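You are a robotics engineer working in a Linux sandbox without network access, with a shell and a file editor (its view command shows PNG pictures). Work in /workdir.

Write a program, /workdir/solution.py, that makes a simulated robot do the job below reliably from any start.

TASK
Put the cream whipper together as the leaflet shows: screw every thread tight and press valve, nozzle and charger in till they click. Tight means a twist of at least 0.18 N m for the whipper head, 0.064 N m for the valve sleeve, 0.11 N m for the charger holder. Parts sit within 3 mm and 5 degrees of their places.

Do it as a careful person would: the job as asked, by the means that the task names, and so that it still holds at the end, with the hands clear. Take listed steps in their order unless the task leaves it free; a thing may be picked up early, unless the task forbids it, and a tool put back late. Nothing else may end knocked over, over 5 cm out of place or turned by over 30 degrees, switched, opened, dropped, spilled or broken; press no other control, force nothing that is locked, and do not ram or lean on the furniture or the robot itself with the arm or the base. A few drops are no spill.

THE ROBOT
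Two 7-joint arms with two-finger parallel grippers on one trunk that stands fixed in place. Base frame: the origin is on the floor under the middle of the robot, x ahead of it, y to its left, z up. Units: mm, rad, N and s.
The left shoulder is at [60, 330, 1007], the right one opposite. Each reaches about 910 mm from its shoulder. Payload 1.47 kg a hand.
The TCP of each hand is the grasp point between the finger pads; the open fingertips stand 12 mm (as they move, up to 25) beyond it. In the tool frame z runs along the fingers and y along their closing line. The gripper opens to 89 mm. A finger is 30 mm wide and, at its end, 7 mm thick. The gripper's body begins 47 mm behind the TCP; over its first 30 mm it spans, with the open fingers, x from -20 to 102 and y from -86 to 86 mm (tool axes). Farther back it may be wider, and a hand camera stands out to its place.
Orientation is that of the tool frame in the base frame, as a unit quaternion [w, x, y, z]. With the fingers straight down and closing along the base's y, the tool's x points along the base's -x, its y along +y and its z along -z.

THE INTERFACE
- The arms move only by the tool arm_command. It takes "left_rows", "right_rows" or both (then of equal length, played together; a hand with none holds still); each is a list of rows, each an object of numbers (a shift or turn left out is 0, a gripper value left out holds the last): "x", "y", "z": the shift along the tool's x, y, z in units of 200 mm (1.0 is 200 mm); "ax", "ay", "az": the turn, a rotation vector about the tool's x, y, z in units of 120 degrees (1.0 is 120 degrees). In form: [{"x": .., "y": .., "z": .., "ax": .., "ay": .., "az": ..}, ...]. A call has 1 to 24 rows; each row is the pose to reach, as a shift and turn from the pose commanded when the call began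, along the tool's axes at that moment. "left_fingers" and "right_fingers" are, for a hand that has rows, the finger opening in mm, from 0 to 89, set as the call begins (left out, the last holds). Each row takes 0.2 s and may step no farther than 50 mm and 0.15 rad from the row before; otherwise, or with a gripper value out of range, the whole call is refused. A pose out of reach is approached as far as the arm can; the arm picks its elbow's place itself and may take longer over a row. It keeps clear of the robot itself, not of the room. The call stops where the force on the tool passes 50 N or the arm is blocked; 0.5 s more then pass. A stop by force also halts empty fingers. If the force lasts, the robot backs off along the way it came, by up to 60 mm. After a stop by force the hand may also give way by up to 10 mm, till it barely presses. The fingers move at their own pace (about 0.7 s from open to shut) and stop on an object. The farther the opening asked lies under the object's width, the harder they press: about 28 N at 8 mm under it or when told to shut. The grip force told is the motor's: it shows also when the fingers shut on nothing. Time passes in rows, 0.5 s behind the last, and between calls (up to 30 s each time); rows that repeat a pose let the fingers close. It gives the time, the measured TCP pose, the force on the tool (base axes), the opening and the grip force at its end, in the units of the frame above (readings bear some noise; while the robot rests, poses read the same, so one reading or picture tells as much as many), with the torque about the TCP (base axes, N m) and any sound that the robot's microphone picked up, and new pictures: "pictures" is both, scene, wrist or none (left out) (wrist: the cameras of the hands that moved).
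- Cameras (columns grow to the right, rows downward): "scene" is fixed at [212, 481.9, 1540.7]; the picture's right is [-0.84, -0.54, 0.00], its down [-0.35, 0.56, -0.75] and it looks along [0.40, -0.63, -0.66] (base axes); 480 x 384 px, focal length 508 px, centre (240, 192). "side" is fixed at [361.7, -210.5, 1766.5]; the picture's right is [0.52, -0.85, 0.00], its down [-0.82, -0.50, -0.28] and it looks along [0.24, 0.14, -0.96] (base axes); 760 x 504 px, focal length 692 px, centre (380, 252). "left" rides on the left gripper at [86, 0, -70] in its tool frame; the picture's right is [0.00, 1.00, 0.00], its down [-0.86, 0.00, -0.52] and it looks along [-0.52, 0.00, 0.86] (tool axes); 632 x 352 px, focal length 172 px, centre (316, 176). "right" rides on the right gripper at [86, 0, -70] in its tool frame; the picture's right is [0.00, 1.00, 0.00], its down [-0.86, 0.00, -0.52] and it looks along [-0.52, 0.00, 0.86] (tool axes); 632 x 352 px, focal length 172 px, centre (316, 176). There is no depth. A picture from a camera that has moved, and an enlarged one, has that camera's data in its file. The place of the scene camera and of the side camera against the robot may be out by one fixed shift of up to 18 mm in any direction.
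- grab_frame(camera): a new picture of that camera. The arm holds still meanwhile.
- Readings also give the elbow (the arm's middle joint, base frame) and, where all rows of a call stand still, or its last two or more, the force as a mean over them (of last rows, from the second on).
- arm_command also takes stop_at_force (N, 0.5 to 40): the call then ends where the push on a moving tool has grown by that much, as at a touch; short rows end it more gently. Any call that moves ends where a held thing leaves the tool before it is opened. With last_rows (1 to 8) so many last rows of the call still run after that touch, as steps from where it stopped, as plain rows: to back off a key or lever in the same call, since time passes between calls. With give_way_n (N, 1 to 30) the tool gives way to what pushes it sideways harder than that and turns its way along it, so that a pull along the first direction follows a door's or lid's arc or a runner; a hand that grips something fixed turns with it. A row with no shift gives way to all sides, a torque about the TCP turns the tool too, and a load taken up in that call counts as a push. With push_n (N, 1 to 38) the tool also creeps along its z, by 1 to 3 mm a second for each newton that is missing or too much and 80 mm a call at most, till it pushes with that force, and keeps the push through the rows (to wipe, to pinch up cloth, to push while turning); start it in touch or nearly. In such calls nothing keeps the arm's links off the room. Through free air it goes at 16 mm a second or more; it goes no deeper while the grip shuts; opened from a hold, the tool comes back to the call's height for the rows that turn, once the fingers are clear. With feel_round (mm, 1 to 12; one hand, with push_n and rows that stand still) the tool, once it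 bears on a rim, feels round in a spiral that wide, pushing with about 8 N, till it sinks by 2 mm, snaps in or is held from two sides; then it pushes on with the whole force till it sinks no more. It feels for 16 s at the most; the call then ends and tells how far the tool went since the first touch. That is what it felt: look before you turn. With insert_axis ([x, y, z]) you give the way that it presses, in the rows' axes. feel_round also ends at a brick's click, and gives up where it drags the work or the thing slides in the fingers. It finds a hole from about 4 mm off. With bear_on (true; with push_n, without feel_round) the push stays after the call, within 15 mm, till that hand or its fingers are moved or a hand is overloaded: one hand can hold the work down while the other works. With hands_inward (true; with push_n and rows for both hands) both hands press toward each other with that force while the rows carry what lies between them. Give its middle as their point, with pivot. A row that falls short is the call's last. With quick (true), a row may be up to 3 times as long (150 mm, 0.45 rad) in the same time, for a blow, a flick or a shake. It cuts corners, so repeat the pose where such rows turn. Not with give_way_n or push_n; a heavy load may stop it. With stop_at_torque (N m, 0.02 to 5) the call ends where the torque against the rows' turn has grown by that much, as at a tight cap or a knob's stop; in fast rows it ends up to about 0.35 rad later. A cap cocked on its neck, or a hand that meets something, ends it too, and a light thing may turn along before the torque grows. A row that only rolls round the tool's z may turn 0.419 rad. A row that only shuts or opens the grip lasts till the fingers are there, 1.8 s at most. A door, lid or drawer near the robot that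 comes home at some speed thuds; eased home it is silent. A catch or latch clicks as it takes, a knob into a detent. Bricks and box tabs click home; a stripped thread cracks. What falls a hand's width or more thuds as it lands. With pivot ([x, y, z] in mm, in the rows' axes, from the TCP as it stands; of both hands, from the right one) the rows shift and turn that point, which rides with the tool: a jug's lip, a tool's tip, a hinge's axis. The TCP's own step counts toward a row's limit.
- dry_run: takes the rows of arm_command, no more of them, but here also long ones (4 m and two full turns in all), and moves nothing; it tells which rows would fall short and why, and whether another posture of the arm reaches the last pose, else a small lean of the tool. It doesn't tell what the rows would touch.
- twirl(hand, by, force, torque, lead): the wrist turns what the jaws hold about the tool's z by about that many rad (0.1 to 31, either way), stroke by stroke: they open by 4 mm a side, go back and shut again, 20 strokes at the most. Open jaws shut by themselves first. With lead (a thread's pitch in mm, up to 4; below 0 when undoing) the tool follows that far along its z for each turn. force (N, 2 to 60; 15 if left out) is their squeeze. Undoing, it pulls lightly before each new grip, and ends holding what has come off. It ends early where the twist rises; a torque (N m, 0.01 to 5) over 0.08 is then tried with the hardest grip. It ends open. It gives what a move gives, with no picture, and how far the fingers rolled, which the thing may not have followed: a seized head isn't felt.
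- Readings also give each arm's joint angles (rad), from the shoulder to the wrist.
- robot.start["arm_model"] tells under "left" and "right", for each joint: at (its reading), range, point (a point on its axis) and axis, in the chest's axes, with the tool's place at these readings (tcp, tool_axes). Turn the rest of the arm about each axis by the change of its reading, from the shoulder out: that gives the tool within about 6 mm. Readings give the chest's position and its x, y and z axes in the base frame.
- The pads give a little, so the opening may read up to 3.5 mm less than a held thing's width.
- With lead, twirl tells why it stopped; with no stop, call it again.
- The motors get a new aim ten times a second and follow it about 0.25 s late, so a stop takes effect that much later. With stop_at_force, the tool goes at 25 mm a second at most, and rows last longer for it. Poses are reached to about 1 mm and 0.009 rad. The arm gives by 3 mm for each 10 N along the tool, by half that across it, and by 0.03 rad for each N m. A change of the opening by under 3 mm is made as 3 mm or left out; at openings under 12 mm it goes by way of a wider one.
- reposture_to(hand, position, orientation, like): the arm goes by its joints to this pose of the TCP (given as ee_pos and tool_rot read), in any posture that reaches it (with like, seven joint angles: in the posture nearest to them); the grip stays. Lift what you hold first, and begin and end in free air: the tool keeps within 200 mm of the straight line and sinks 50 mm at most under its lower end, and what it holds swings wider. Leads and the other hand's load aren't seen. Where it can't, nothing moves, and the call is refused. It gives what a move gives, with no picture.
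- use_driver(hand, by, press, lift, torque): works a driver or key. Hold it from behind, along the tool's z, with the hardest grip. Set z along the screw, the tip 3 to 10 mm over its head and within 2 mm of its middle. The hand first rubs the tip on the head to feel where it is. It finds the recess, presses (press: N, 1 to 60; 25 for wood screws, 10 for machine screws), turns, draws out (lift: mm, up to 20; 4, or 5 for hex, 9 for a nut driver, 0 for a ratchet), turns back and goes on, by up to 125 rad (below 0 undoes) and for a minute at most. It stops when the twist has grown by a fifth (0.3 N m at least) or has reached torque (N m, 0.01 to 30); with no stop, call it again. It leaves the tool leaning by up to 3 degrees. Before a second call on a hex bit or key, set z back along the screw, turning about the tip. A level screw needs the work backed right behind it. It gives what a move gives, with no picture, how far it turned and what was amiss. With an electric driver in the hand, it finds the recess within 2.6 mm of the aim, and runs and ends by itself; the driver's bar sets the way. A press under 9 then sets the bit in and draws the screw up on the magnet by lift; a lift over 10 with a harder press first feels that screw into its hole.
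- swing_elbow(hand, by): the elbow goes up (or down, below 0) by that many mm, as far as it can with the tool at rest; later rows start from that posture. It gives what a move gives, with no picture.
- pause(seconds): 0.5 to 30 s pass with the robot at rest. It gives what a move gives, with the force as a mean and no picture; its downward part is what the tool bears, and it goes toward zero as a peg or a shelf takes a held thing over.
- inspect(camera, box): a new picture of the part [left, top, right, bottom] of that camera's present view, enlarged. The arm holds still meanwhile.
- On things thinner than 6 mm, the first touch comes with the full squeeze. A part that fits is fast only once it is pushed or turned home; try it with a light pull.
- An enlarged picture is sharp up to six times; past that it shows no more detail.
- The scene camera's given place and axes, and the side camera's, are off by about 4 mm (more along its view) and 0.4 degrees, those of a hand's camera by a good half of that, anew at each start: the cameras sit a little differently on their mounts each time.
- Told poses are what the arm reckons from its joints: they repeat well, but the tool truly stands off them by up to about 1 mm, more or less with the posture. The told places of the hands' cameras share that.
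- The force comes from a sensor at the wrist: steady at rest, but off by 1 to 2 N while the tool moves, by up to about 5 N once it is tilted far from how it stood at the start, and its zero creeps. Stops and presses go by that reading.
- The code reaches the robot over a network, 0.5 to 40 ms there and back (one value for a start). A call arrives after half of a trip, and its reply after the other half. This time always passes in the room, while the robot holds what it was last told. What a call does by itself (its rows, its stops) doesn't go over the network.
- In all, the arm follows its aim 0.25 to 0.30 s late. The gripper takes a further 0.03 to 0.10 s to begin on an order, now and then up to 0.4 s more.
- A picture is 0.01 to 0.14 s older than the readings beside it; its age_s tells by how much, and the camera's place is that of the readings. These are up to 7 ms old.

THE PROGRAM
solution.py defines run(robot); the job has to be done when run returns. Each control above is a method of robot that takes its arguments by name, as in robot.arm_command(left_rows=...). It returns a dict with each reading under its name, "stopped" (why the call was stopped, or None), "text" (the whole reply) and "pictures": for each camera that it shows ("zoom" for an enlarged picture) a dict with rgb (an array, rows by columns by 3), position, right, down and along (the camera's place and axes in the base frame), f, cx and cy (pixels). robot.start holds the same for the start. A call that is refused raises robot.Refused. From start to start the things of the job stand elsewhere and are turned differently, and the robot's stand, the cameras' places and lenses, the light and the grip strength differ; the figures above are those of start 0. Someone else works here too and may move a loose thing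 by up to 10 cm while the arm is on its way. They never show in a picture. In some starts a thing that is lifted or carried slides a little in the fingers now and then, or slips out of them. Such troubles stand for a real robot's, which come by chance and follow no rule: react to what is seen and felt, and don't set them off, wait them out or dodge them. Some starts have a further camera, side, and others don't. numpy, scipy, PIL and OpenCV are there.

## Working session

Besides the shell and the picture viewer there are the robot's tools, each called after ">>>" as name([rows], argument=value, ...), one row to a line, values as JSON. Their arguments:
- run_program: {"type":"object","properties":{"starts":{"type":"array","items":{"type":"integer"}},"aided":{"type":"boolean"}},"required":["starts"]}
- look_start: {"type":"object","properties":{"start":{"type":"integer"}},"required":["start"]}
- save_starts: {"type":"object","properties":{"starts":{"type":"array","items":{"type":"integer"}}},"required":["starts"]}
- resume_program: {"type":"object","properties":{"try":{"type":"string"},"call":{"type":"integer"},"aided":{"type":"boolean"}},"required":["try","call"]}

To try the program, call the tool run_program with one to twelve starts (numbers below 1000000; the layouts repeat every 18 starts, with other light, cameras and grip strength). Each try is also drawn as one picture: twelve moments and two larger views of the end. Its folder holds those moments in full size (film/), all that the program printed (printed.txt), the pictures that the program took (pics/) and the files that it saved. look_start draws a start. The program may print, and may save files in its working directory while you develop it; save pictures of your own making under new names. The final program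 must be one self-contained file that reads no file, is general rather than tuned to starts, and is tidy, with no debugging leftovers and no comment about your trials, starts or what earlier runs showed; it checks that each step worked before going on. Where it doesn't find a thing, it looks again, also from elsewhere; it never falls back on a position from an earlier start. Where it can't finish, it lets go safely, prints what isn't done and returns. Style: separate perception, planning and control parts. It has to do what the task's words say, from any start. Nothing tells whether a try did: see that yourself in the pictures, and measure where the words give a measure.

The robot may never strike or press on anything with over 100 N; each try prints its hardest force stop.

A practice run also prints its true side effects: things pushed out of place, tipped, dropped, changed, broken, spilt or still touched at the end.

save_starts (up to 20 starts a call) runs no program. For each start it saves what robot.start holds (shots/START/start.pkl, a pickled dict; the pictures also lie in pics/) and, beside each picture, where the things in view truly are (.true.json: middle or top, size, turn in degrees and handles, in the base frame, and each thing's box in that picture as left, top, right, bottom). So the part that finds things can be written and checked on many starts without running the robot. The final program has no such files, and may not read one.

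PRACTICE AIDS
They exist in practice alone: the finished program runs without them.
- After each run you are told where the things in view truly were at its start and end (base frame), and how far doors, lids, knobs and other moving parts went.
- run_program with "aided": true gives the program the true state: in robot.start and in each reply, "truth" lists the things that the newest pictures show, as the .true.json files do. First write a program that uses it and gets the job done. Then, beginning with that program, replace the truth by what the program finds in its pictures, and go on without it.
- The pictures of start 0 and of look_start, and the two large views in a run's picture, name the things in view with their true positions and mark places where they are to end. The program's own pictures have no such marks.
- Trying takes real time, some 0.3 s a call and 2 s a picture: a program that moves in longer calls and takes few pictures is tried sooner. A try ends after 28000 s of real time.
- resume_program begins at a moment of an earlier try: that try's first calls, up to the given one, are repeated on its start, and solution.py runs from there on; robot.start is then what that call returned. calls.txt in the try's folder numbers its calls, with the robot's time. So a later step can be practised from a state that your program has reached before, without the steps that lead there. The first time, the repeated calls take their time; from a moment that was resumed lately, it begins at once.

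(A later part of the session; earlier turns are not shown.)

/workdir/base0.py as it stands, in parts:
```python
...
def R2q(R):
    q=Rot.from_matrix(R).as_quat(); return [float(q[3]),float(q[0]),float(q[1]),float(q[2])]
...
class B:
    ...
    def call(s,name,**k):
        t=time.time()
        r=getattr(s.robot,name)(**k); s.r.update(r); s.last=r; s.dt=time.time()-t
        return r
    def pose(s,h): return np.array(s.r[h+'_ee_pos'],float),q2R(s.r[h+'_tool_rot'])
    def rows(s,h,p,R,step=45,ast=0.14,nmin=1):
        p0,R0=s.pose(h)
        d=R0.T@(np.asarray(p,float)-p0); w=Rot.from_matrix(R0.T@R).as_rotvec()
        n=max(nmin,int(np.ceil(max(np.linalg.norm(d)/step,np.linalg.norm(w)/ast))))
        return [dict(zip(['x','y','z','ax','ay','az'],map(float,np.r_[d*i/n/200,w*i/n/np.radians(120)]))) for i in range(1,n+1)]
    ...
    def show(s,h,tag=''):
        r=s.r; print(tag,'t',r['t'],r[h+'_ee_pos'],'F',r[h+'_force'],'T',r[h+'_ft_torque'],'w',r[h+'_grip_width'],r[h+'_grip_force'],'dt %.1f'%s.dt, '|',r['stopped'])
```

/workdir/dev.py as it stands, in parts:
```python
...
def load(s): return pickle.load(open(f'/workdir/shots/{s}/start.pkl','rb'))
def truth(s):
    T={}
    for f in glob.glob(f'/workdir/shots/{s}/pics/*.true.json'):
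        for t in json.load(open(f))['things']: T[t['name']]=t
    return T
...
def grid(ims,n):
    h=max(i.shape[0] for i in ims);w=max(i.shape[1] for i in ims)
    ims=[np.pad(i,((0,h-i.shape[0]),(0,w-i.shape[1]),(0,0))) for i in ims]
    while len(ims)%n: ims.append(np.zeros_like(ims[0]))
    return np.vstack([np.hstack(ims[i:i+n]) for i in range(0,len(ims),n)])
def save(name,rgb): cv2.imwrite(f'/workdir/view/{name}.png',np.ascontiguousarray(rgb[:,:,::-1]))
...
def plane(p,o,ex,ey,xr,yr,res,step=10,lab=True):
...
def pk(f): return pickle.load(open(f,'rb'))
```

View /workdir/view/a.png

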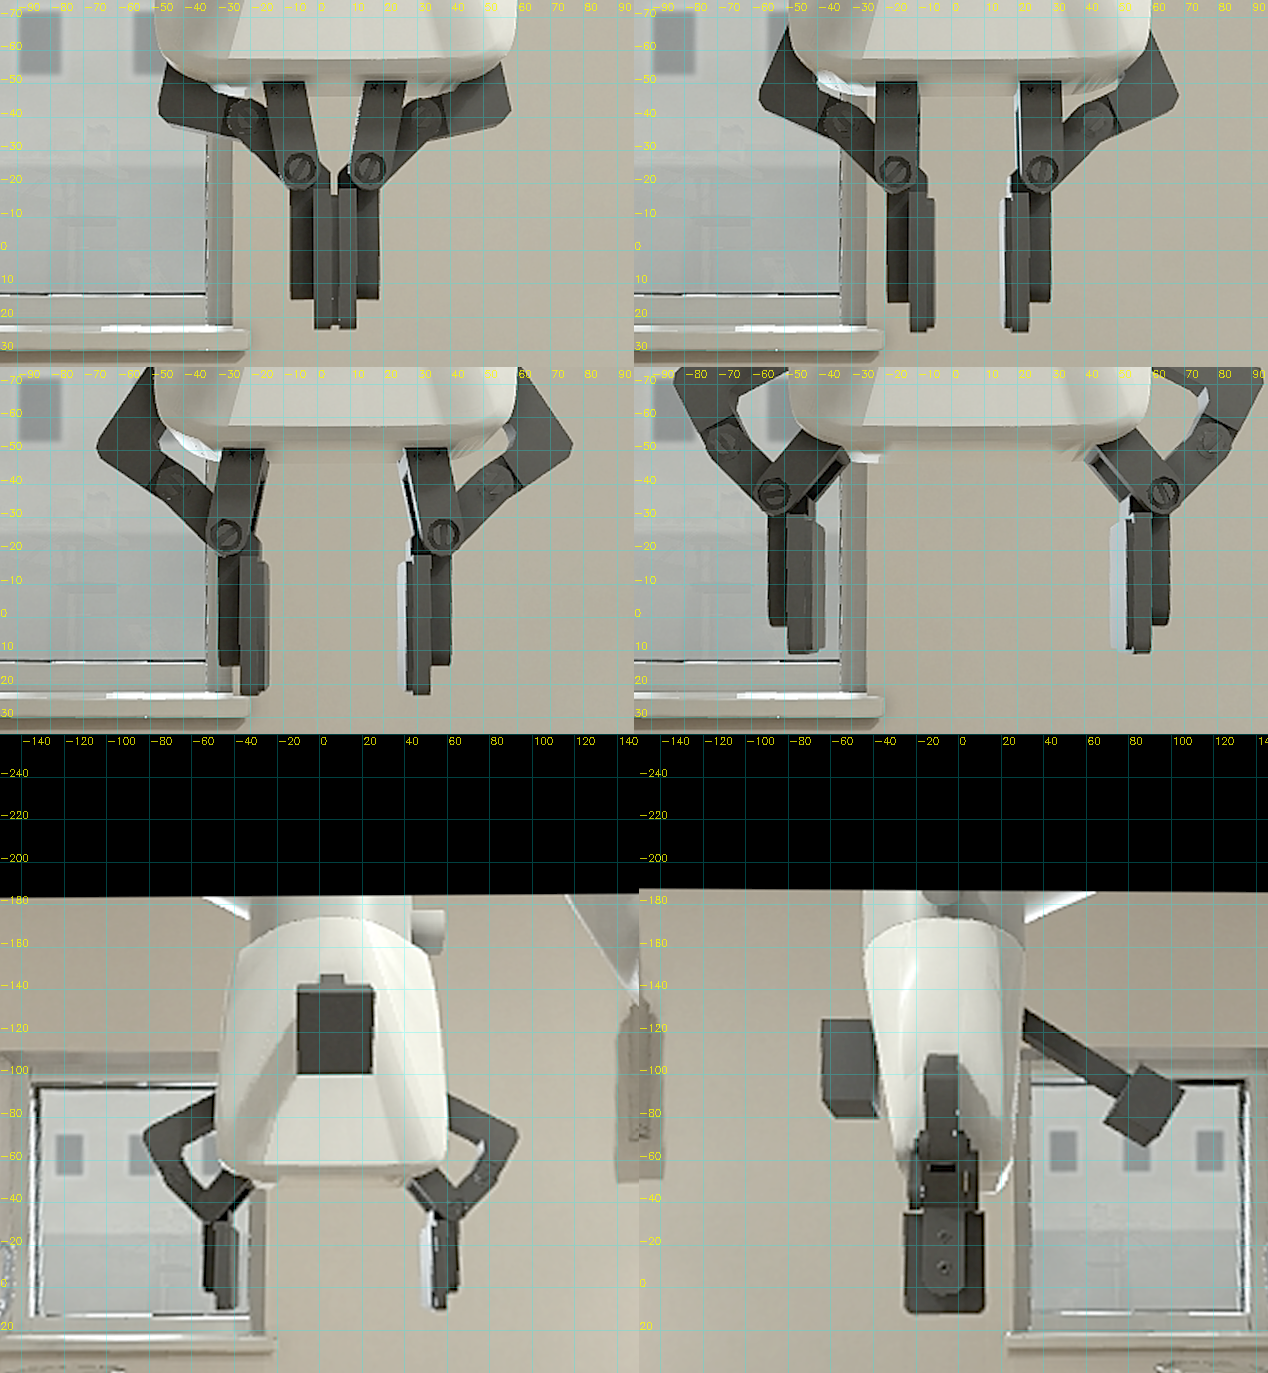

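```bash
cd /workdir; mkdir -p src
cat > src/a_geometry.py <<'EOF'
import numpy as np
import cv2
from scipy import ndimage
from scipy.optimize import least_squares
from scipy.spatial.transform import Rotation

UP = np.array([0.0, 0.0, 1.0])


def unit(v):
    v = np.asarray(v, float)
    return v / np.maximum(np.linalg.norm(v, axis=-1, keepdims=True), 1e-12)


def turn(vector):
    """Rotation matrix of a rotation vector."""
    return cv2.Rodrigues(np.asarray(vector, float))[0]


def turn_vector(matrix):
    return Rotation.from_matrix(matrix).as_rotvec()


def rot_y(angle):
    return turn([0.0, angle, 0.0])


def rot_z(angle):
    return turn([0.0, 0.0, angle])


def heading(angle):
    return np.array([np.cos(angle), np.sin(angle), 0.0])


def azimuth(v):
    return float(np.arctan2(v[1], v[0]))


def wrap(angle):
    return (angle + np.pi) % (2 * np.pi) - np.pi


def angle_between(a, b):
    return float(np.arccos(np.clip(unit(a) @ unit(b), -1.0, 1.0)))


def align(a, b):
    """The smallest rotation that takes direction a to direction b."""
    axis = np.cross(unit(a), unit(b))
    if np.linalg.norm(axis) < 1e-9:
        axis = np.cross(a, np.eye(3)[np.argmin(np.abs(a))])
    return turn(unit(axis) * angle_between(a, b))


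class Pose:
    """A rigid frame: origin p and axes R (columns)."""

    def __init__(self, p, R=None):
        self.p = np.array(p, float)
        self.R = np.eye(3) if R is None else np.array(R, float)

    def __mul__(self, other):
        return Pose(self.p + self.R @ other.p, self.R @ other.R)

    def __call__(self, points):
        return np.asarray(points, float) @ self.R.T + self.p

    def local(self, points):
        return (np.asarray(points, float) - self.p) @ self.R

    def inverse(self):
        return Pose(-self.R.T @ self.p, self.R.T)

    def shifted(self, shift):
        return Pose(self.p + shift, self.R)

    def turned(self, R, about):
        return Pose(about + R @ (self.p - about), R @ self.R)

    @property
    def z(self):
        return self.R[:, 2]


def tool_axes(bearing, lean=0.0, roll=0.0):
    """Fingers down with the camera toward the bearing, then raised toward it by lean."""
    return rot_z(bearing) @ rot_y(-lean) @ np.diag([1.0, -1.0, -1.0]) @ rot_z(roll)
EOF
cat > src/e_kinematics.py <<'EOF'
from a_geometry import *
# ---8<---
class Kinematics:
    """One arm's geometry, taken from the robot's arm model."""

    def __init__(self, model, chest):
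        self.limits = np.array(model['range'])
        frame, points, axes = Pose(chest.p, chest.R), [], []
        for point, axis, reading in zip(np.array(model['point']), unit(model['axis']), model['at']):
            points.append(frame(point))
            axes.append(frame.R @ axis)
            frame = frame * Pose([0, 0, 0]).turned(turn(-reading * axis), point)
        self.points, self.axes = np.array(points), np.array(axes)
        self.tool = frame * Pose(model['tcp'], np.array(model['tool_axes']).T)
        self.signs = np.sign(self.axes.sum(axis=1))
        self.shoulder = self.points[1]
        self.upper = (self.points[3] - self.points[1])[[0, 2]]
        self.fore = (self.points[5] - self.points[3])[[0, 2]]
        self.offset, _, self.length = (self.tool.p - self.points[5]) * [-1, 1, 1]

    def forward(self, joints):
        """The tool's pose and the places of the seven joints."""
        frame, points = Pose([0, 0, 0]), []
        for point, axis, angle in zip(self.points, self.axes, joints):
            points.append(frame(point))
            frame = frame * Pose([0, 0, 0]).turned(turn(angle * axis), point)
        return frame * self.tool, np.array(points)

    def _chain(self, pose, spin):
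        """Joints for given angles of the last joint, with the elbow straight above the arm."""
        across = np.outer(np.cos(spin), -pose.R[:, 0]) + np.outer(np.sin(spin), pose.R[:, 1])
        wrist = pose.p - self.length * pose.z + self.offset * across - self.shoulder
        a, b = np.linalg.norm(self.upper), np.linalg.norm(self.fore)
        span = np.linalg.norm(wrist, axis=1)
        slope = np.arctan2(np.hypot(wrist[:, 0], wrist[:, 1]), wrist[:, 2])
        rise = np.arccos(np.clip((a * a + span ** 2 - b * b) / (2 * a * span), -1, 1))
        drop = np.arccos(np.clip((b * b + span ** 2 - a * a) / (2 * b * span), -1, 1))
        q1 = np.arctan2(wrist[:, 1], wrist[:, 0])
        q2 = slope - rise - np.arctan2(*self.upper)
        pitch = slope + drop - np.arctan2(*self.fore)
        along = np.stack([np.sin(pitch) * np.cos(q1), np.sin(pitch) * np.sin(q1), np.cos(pitch)], 1)
        side = np.stack([-np.sin(q1), np.cos(q1), 0 * q1], 1)
        hinge = np.cross(pose.z, across)
        q5 = np.arctan2(-np.sum(hinge * np.cross(side, along), 1), np.sum(hinge * side, 1))
        q6 = np.arctan2(-np.sum(along * across, 1), along @ pose.z)
        joints = np.stack([q1, q2, 0 * q1, pitch - q2, q5, q6, wrap(spin)], 1) * self.signs
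        return joints, np.sum(hinge * along, 1), a + b - span

    def inverse(self, pose, slack=4.0, margin=0.04):
        """The unflipped elbow-up posture that reaches the pose, or None."""
        spin = np.linspace(-np.pi, np.pi, 49)
        _, miss, _ = self._chain(pose, spin)
        i = np.flatnonzero(miss[:-1] * miss[1:] <= 0)
        if not len(i):
            return None
        roots = spin[i] + (spin[1] - spin[0]) * miss[i] / (miss[i] - miss[i + 1] + 1e-12)
        joints, _, spare = self._chain(pose, roots)
        good = (spare > slack) & (joints[:, 5] > 0.25) & (np.abs(joints[:, 4]) < 2.4)
        good &= np.all((joints > self.limits[:, 0] + margin) & (joints < self.limits[:, 1] - margin), 1)
        return joints[good][np.argmin(np.abs(joints[good, 4]))] if good.any() else None
EOF
cat > k0.py <<'EOF'
import sys; sys.path.insert(0,'src')
from e_kinematics import *
from dev import *
import time
np.set_printoptions(precision=3,suppress=True)
d=load(1)
for h in('left','right'):
    K=Kinematics(d['arm_model'][h],Pose(d['chest position'],np.array(d['chest axes']).T))
    print(K.signs,K.upper,K.fore,K.offset,K.length,K.tool.R)
    for p,R in [([550,0,800],tool_axes(0)),([550,0,800],tool_axes(2.)),([560,-380,965],tool_axes(np.pi/2,np.pi/2)),([560,-380,965],tool_axes(-np.pi/2,np.pi/2)),([560,-380,965],tool_axes(1.1,np.pi/2)),([560,-380,965],tool_axes(-1.1,np.pi/2)),([500,0,1000],tool_axes(0,0.5))]:
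        t=time.time();q=K.inverse(Pose(p,R));t=time.time()-t
        if q is None: print(h,p,None);continue
        P,pts=K.forward(q);print(h,q,P.p-p,turn_vector(P.R.T@R),pts[3],pts[5],round(t*1e3,2))
EOF
python3 k0.py
```

```text
[-1.  1. -1.  1. -1.  1. -1.] [ 52.446 293.044] [-77.528 342.524] 76.01798920687321 246.81007531611 [[-1. -0. -0.]
 [ 0. -1. -0.]
 [-0. -0.  1.]]
left [0.593 0.6   0.    1.707 0.    0.835 0.593] [-0.076 -0.105 -0.   ] [ 0. -0. -0.] [ 233.182  213.345 1219.252] [ 486.92    42.422 1046.81 ] 0.73
left [0.593 0.6   0.    1.707 0.    0.835 2.593] [-0.057 -0.154 -0.   ] [ 0.  0. -0.] [ 233.182  213.345 1219.252] [ 486.918   42.42  1046.81 ] 0.43
left [560, -380, 965] None
left [ 0.816  1.178  0.     0.802  1.97   0.839 -2.134] [-0.177 -0.096 -0.084] [0. 0. 0.] [ 259.259  118.138 1070.776] [ 495.662 -133.256 1005.602] 0.3
left [560, -380, 965] None
left [560, -380, 965] None
left [ 0.74   0.008  0.     2.077 -0.501  0.738  1.06 ] [-0.072 -0.074 -0.024] [ 0. -0. -0.] [ 100.551  293.051 1299.613] [ 349.046   66.299 1198.78 ] 0.29
[1. 1. 1. 1. 1. 1. 1.] [ 52.518 293.018] [-77.495 342.474] 76.07670668931445 246.7929970506143 [[-1. -0. -0.]
 [ 0. -1.  0.]
 [-0.  0.  1.]]
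right [0.593 0.6   0.    1.706 0.    0.835 0.593] [ 0.098 -0.109 -0.   ] [-0. -0. -0.] [ 233.173 -213.404 1219.152] [ 486.963  -42.592 1046.793] 0.37
right [ 0.593  0.6    0.     1.706 -0.     0.835 -1.407] [ 0.027 -0.156 -0.   ] [ 0.  0. -0.] [ 233.174 -213.405 1219.152] [ 486.965  -42.594 1046.793] 0.34
right [-0.585  0.716 -0.     1.591  1.153  1.992 -2.398] [-0.098 -0.113  0.024] [0. 0. 0.] [ 253.406 -458.081 1193.507] [ 508.415 -626.896 1020.979] 0.32
right [ 0.411  0.578  0.     1.823 -1.259  1.844  2.444] [ 0.032 -0.12   0.072] [ 0.  0. -0.] [ 246.932 -248.494 1223.804] [ 511.187 -133.312 1023.313] 0.32
right [-0.622  0.401 -0.     2.105  1.449  1.66  -2.512] [-0.08  -0.082  0.038] [0. 0. 0.] [ 192.272 -424.92  1256.192] [ 408.078 -579.709 1026.493] 0.33
right [ 0.406  0.279  0.     2.288 -1.625  1.536  2.568] [ 0.049 -0.095  0.088] [ 0.  0. -0.] [ 180.495 -278.143 1274.193] [ 411.295 -178.869 1028.897] 0.33
right [ 0.739  0.008  0.     2.076 -0.501  0.738  1.06 ] [ 0.12  -0.105  0.022] [ 0. -0. -0.] [ 100.52  -293.006 1299.576] [ 349.092  -66.426 1198.744] 0.32
```

```bash
cd /workdir; cat > solution.py <<'EOF'
import sys; sys.path[:0]=['/workdir','/workdir/src']
from base0 import B,R2q,pickle,time
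from e_kinematics import *
np.set_printoptions(precision=3,suppress=True)
def run(robot):
    b=B(robot); s=robot.start
    K={h:Kinematics(s['arm_model'][h],Pose(s['chest position'],np.array(s['chest axes']).T)) for h in('left','right')}
    def go(h,p,R):
        q=K[h].inverse(Pose(p,R))
        r=b.call('reposture_to',hand=h,position=[float(v) for v in p],orientation=R2q(R),like=[float(v) for v in q]); b.show(h,'go'); print('  ',q,r[h+'_joint angles']); return r
    r=go('left',[330,300,1100],tool_axes(0,0.2)); print(r['text'])
    go('right',[520,-60,1090],tool_axes(0,0.2))
    def tiles(h,name):
        for i,(u,v) in enumerate([(130,0),(316,0),(130,103.6),(316,103.6)]):
            p=b.call('inspect',camera=h,box=[u,v,u+186,v+103.6])['pictures']['zoom']; pickle.dump(p,open(f'{name}{i}.pkl','wb'))
        p=b.call('grab_frame',camera=h)['pictures'][h]; pickle.dump(p,open(f'{name}f.pkl','wb'))
    tiles('right','ra')
    for d in ([0.3,0,0],[0.3,0,0],[0,0.5,0],[0,-0.5,0],[0,0,-0.5],[0,0,-0.5],[0,0,0],[0,0,0],[0,0,-3],[0,0,3]):
        p,R=b.pose('right'); rows=b.rows('right',p+d,R); b.call('arm_command',right_rows=rows); b.show('right',str(d))
    go('right',[450,-250,1090],tool_axes(0.3,0.35)); tiles('right','rb')
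    go('left',[450,100,1090],tool_axes(0,0.35)); tiles('left','la')
    go('left',[330,300,1100],tool_axes(0.5,1.0)); tiles('left','lb')
    go('right',[560,-380,1000],tool_axes(1.1,np.pi/2))
    go('right',[560,-380,1000],tool_axes(-2.2))
    p,R=b.pose('right')
    r=b.call('arm_command',right_rows=[{'az':-0.19*i} for i in range(1,13)]); b.show('right'); print(r['text'])
EOF
```

```text
(no output)
```

>>> run_program(starts=[3])

```text
start 3: the program ran to its end; ended at 34 s after 38 calls; force stops 0; side effects: none; picture: runs/005_start3/film.png
truly, at the start (base frame, mm): whipper bottle middle [711.0, -235.0, 847.0], turned -111.0 degrees; red seal middle [662.0, -58.0, 795.0], turned 132.0 degrees; whipper head middle [664.0, -138.0, 800.0], turned 89.0 degrees; blue valve middle [511.0, 136.0, 787.0], turned 127.0 degrees; valve sleeve middle [618.0, 160.0, 791.0], turned -20.0 degrees; star nozzle middle [531.0, 66.0, 788.0], turned -8.0 degrees; cream charger middle [671.0, 179.0, 789.0], turned -131.0 degrees; charger holder middle [556.0, -113.0, 794.0], turned -127.0 degrees; whipper parts board middle [645.0, 27.0, 794.0], turned -89.0 degrees
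truly, at the end (base frame, mm): whipper bottle middle [711.0, -235.0, 847.0], turned -111.0 degrees; red seal middle [662.0, -58.0, 795.0], turned 132.0 degrees; whipper head middle [664.0, -138.0, 800.0], turned 89.0 degrees; blue valve middle [511.0, 136.0, 787.0], turned 127.0 degrees; valve sleeve middle [618.0, 160.0, 791.0], turned -20.0 degrees; star nozzle middle [531.0, 66.0, 788.0], turned -8.0 degrees; cream charger middle [671.0, 179.0, 789.0], turned -131.0 degrees; charger holder middle [556.0, -113.0, 794.0], turned -127.0 degrees; leaflet middle [905.0, -215.0, 913.0], turned -90.0 degrees; teaspoon middle [892.0, -526.0, 834.0], turned -75.0 degrees; small black cup middle [898.0, -555.0, 808.0], turned -90.0 degrees
truly, parts that move: kitchen scale tare button slides from 0 (shut) to 2 (open) mm: -0 at the start, -0 to -0 on the way, -0 at the end
20.8, -59.6, 1089.7] F [0.0, -0.2, 0.1] T [0.03, 0.0, 0.02] w 88.8 0.1 dt 0.4 | None
[0, 0, -0.5] t 12.7 [520.6, -59.6, 1088.5] F [0.0, 0.1, 0.4] T [-0.02, 0.01, 0.01] w 88.8 0.0 dt 0.4 | None
[0, 0, 0] t 13.4 [520.6, -59.6, 1088.7] F [0.1, 0.3, 0.3] T [-0.06, 0.01, -0.01] w 88.8 0.0 dt 0.3 | None
[0, 0, 0] t 14.2 [520.6, -59.6, 1088.7] F [0.2, 0.3, 0.0] T [-0.07, 0.02, 0.0] w 88.8 0.2 dt 0.4 | None
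[0, 0, -3] t 14.9 [520.7, -59.5, 1086.0] F [0.6, 0.0, 0.2] T [-0.02, 0.08, 0.0] w 88.8 0.1 dt 0.3 | None
[0, 0, 3] t 15.7 [520.7, -59.7, 1089.5] F [0.4, -0.2, 0.0] T [0.01, 0.05, -0.01] w 88.8 0.0 dt 0.3 | None
go t 17.4 [449.9, -250.1, 1089.8] F [0.1, -0.1, 0.0] T [0.01, 0.01, 0.01] w 88.8 0.0 dt 0.8 | None
   [ 0.182 -0.55   0.     2.311  0.047  1.034 -0.135] [0.178, -0.552, 0.005, 2.313, 0.047, 1.031, -0.134]
go t 19.2 [449.9, 98.9, 1090.1] F [0.1, -0.1, -0.3] T [0.02, -0.01, 0.02] w 88.8 0.0 dt 0.7 | None
   [ 0.624 -0.319  0.     2.112 -0.23   1.072  0.706] [0.59, -0.314, 0.033, 2.107, -0.225, 1.075, 0.705]
go t 21.2 [329.8, 299.8, 1099.6] F [0.1, 0.0, 0.2] T [0.03, -0.06, 0.02] w 88.8 0.1 dt 0.8 | None
   [ 0.928 -1.25   0.     2.817 -0.995  1.453  1.491] [0.869, -1.255, 0.026, 2.826, -0.969, 1.407, 1.464]
go t 24.7 [560.2, -380.3, 999.7] F [0.3, 0.3, -0.3] T [0.01, -0.05, 0.01] w 88.8 0.1 dt 1.2 | None
   [-0.624  0.323 -0.     2.112  1.454  1.67  -2.441] [-0.592, 0.326, -0.037, 2.108, 1.461, 1.682, -2.443]
go t 30.5 [559.9, -379.9, 999.9] F [0.1, -0.4, -0.1] T [0.07, 0.02, 0.0] w 88.8 0.0 dt 2.6 | None
   [-0.1    0.09  -0.     1.84  -0.     1.213  2.1  ] [-0.021, 0.087, -0.084, 1.841, 0.009, 1.211, 2.094]
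 t 33.5 [559.6, -379.7, 999.9] F [0.4, 0.0, -0.1] T [-0.01, 0.06, 0.0] w 88.8 0.1 dt 1.5 | None
t: 33.5
left_ee_pos: [330.0, 299.8, 1099.7]
left_tool_rot: [-0.12, 0.85, 0.216, 0.465]
left_force: [0.1, 0.2, 0.1]
left_ft_torque: [0.0, -0.06, -0.02]
left_grip_width: 88.8
left_grip_force: 0.1
left_joint angles: [0.867, -1.251, 0.026, 2.824, -0.969, 1.407, 1.463]
left_elbow: [-110.1, 529.0, 1148.8]
right_ee_pos: [559.6, -379.7, 999.9]
right_tool_rot: [0.001, 0.275, 0.962, 0.001]
right_force: [0.4, 0.0, -0.1]
right_ft_torque: [-0.01, 0.06, 0.0]
right_grip_width: 88.8
right_grip_force: 0.1
right_joint angles: [-0.182, 0.087, 0.086, 1.843, -0.007, 1.21, -2.679]
right_elbow: [136.9, -340.0, 1293.8]
right joints allow a turn about the tool's z of: [5.76, -0.349]
chest position: [0.1, -0.0, 1007.2]
chest axes: [[1.0, 0.0, 0.0], [0.0, 1.0, 0.0], [0.0, 0.0, 1.0]]
```

```bash
cd /workdir; grep -v '^left\|^right\|^chest' runs/005_start3/printed.txt | head -18;  python3 -c "
from dev import *
D='runs/005_start3/'
T=lambda n:grid([pk(D+f'{n}{i}.pkl')['rgb'] for i in range(4)],2)
print([ (pk(D+f'ra{i}.pkl')['cx'],pk(D+f'ra{i}.pkl')['cy'],pk(D+f'ra{i}.pkl')['f']) for i in range(4)])
save('a',np.vstack([T('ra'),grid([pk(D+f'{n}f.pkl')['rgb'] for n in('ra','rb','la','lb')],2)]))
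"
```

```text
go t 3.7 [329.9, 299.7, 1099.9] F [0.2, 0.0, 0.1] T [0.0, 0.03, 0.01] w 88.8 0.0 dt 1.4 | None
   [ 0.134 -0.873  0.     2.404 -0.027  1.413  0.135] [0.126, -0.873, 0.003, 2.403, -0.021, 1.412, 0.133]
t: 3.7
go t 7.9 [519.6, -59.5, 1089.6] F [0.5, -0.3, 0.0] T [0.03, 0.08, 0.01] w 88.8 0.0 dt 2.1 | None
   [ 0.576  0.047  0.     1.683 -0.114  1.245  0.603] [0.653, 0.049, -0.077, 1.682, -0.113, 1.248, 0.606]
[0.3, 0, 0] t 8.8 [519.9, -59.9, 1089.6] F [0.2, -0.3, -0.2] T [0.04, 0.02, 0.02] w 88.8 0.1 dt 0.3 | None
[0.3, 0, 0] t 9.6 [520.9, -59.6, 1089.7] F [0.1, -0.2, 0.0] T [0.02, 0.0, 0.01] w 88.8 0.0 dt 0.4 | None
[0, 0.5, 0] t 10.4 [520.8, -59.6, 1089.7] F [0.2, 0.0, -0.1] T [0.0, 0.01, 0.0] w 88.8 0.0 dt 0.3 | None
[0, -0.5, 0] t 11.1 [520.8, -59.6, 1089.7] F [0.1, -0.4, 0.2] T [0.05, 0.01, 0.02] w 88.8 0.0 dt 0.3 | None
[0, 0, -0.5] t 11.9 [520.8, -59.6, 1089.7] F [0.0, -0.2, 0.1] T [0.03, 0.0, 0.02] w 88.8 0.1 dt 0.4 | None
[0, 0, -0.5] t 12.7 [520.6, -59.6, 1088.5] F [0.0, 0.1, 0.4] T [-0.02, 0.01, 0.01] w 88.8 0.0 dt 0.4 | None
[0, 0, 0] t 13.4 [520.6, -59.6, 1088.7] F [0.1, 0.3, 0.3] T [-0.06, 0.01, -0.01] w 88.8 0.0 dt 0.3 | None
[0, 0, 0] t 14.2 [520.6, -59.6, 1088.7] F [0.2, 0.3, 0.0] T [-0.07, 0.02, 0.0] w 88.8 0.2 dt 0.4 | None
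[0, 0, -3] t 14.9 [520.7, -59.5, 1086.0] F [0.6, 0.0, 0.2] T [-0.02, 0.08, 0.0] w 88.8 0.1 dt 0.3 | None
[0, 0, 3] t 15.7 [520.7, -59.7, 1089.5] F [0.4, -0.2, 0.0] T [0.01, 0.05, -0.01] w 88.8 0.0 dt 0.3 | None
go t 17.4 [449.9, -250.1, 1089.8] F [0.1, -0.1, 0.0] T [0.01, 0.01, 0.01] w 88.8 0.0 dt 0.8 | None
   [ 0.182 -0.55   0.     2.311  0.047  1.034 -0.135] [0.178, -0.552, 0.005, 2.313, 0.047, 1.031, -0.134]
go t 19.2 [449.9, 98.9, 1090.1] F [0.1, -0.1, -0.3] T [0.02, -0.01, 0.02] w 88.8 0.0 dt 0.7 | None
[(632.0, 598.0, 585.1), (0.0, 598.0, 585.1), (632.0, 246.0, 585.1), (0.0, 246.0, 585.1)]
```

View /workdir/view/a.png

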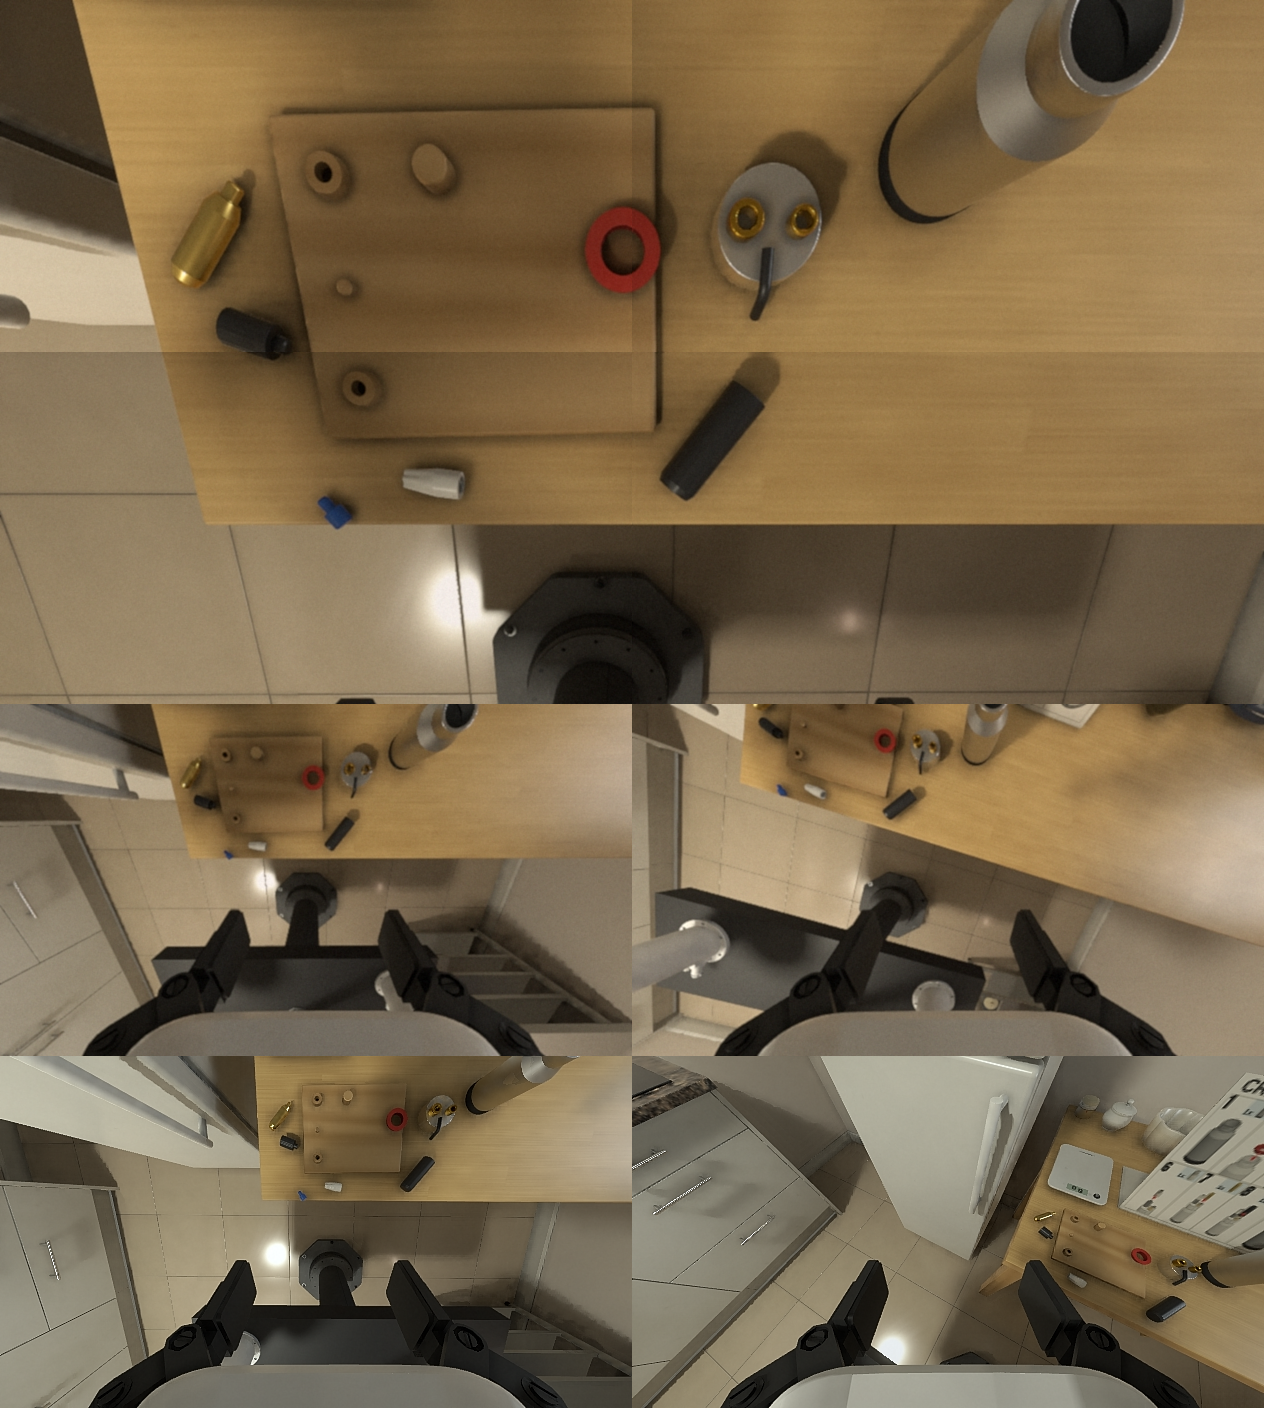

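```bash
cd /workdir; cat > k1.py <<'EOF'
import sys; sys.path.insert(0,'src')
from a_geometry import *
from dev import *
D='runs/004_start3/'
T=truth(3)
ims=[]
for n,k,full,az in [('charger',0,'cream charger',139),('nozzle',0,'star nozzle',82),('sleeve',0,'valve sleeve',-110),('valve',0,'blue valve',217),('holder',0,'charger holder',143)]:
    p=pk(D+f'{n}{k}.pkl');c=np.array(T[full]['centre']);a=heading(np.radians(az))
    e=unit(np.cross(a,p['position']-c))
    L=T[full]['size'][2]/2+5
    ims.append(plane(p,c,a,e,(-L,L),(-17,17),0.1,5))
save('a',np.vstack([grid([np.hstack([ims[0],ims[1]]),np.hstack([ims[4],ims[3]]),ims[2]],1)]))
ims=[]
p=pk(D+'bottle3.pkl');c=np.array([711,-235,780.]);e=unit(np.cross(c-p['position'],UP))
ims.append(plane(p,c,e,-UP,(-45,45),(-150,15),0.25,10))
p=pk(D+'head3.pkl');c=np.array([673,-138,780.]);e=unit(np.cross(c-p['position'],UP))
ims.append(plane(p,c,e,-UP,(-45,45),(-55,15),0.15,5))
p=pk(D+'head0.pkl');c=np.array([673,-138,808.])
ims.append(plane(p,c,[0,-1,0],[-1,0,0],(-35,35),(-35,55),0.15,5))
save('b',np.hstack([grid([i,np.zeros((660,1,3),np.uint8)],2)[:,:i.shape[1]] for i in ims]))
EOF
python3 k1.py
```

```text
(no output)
```

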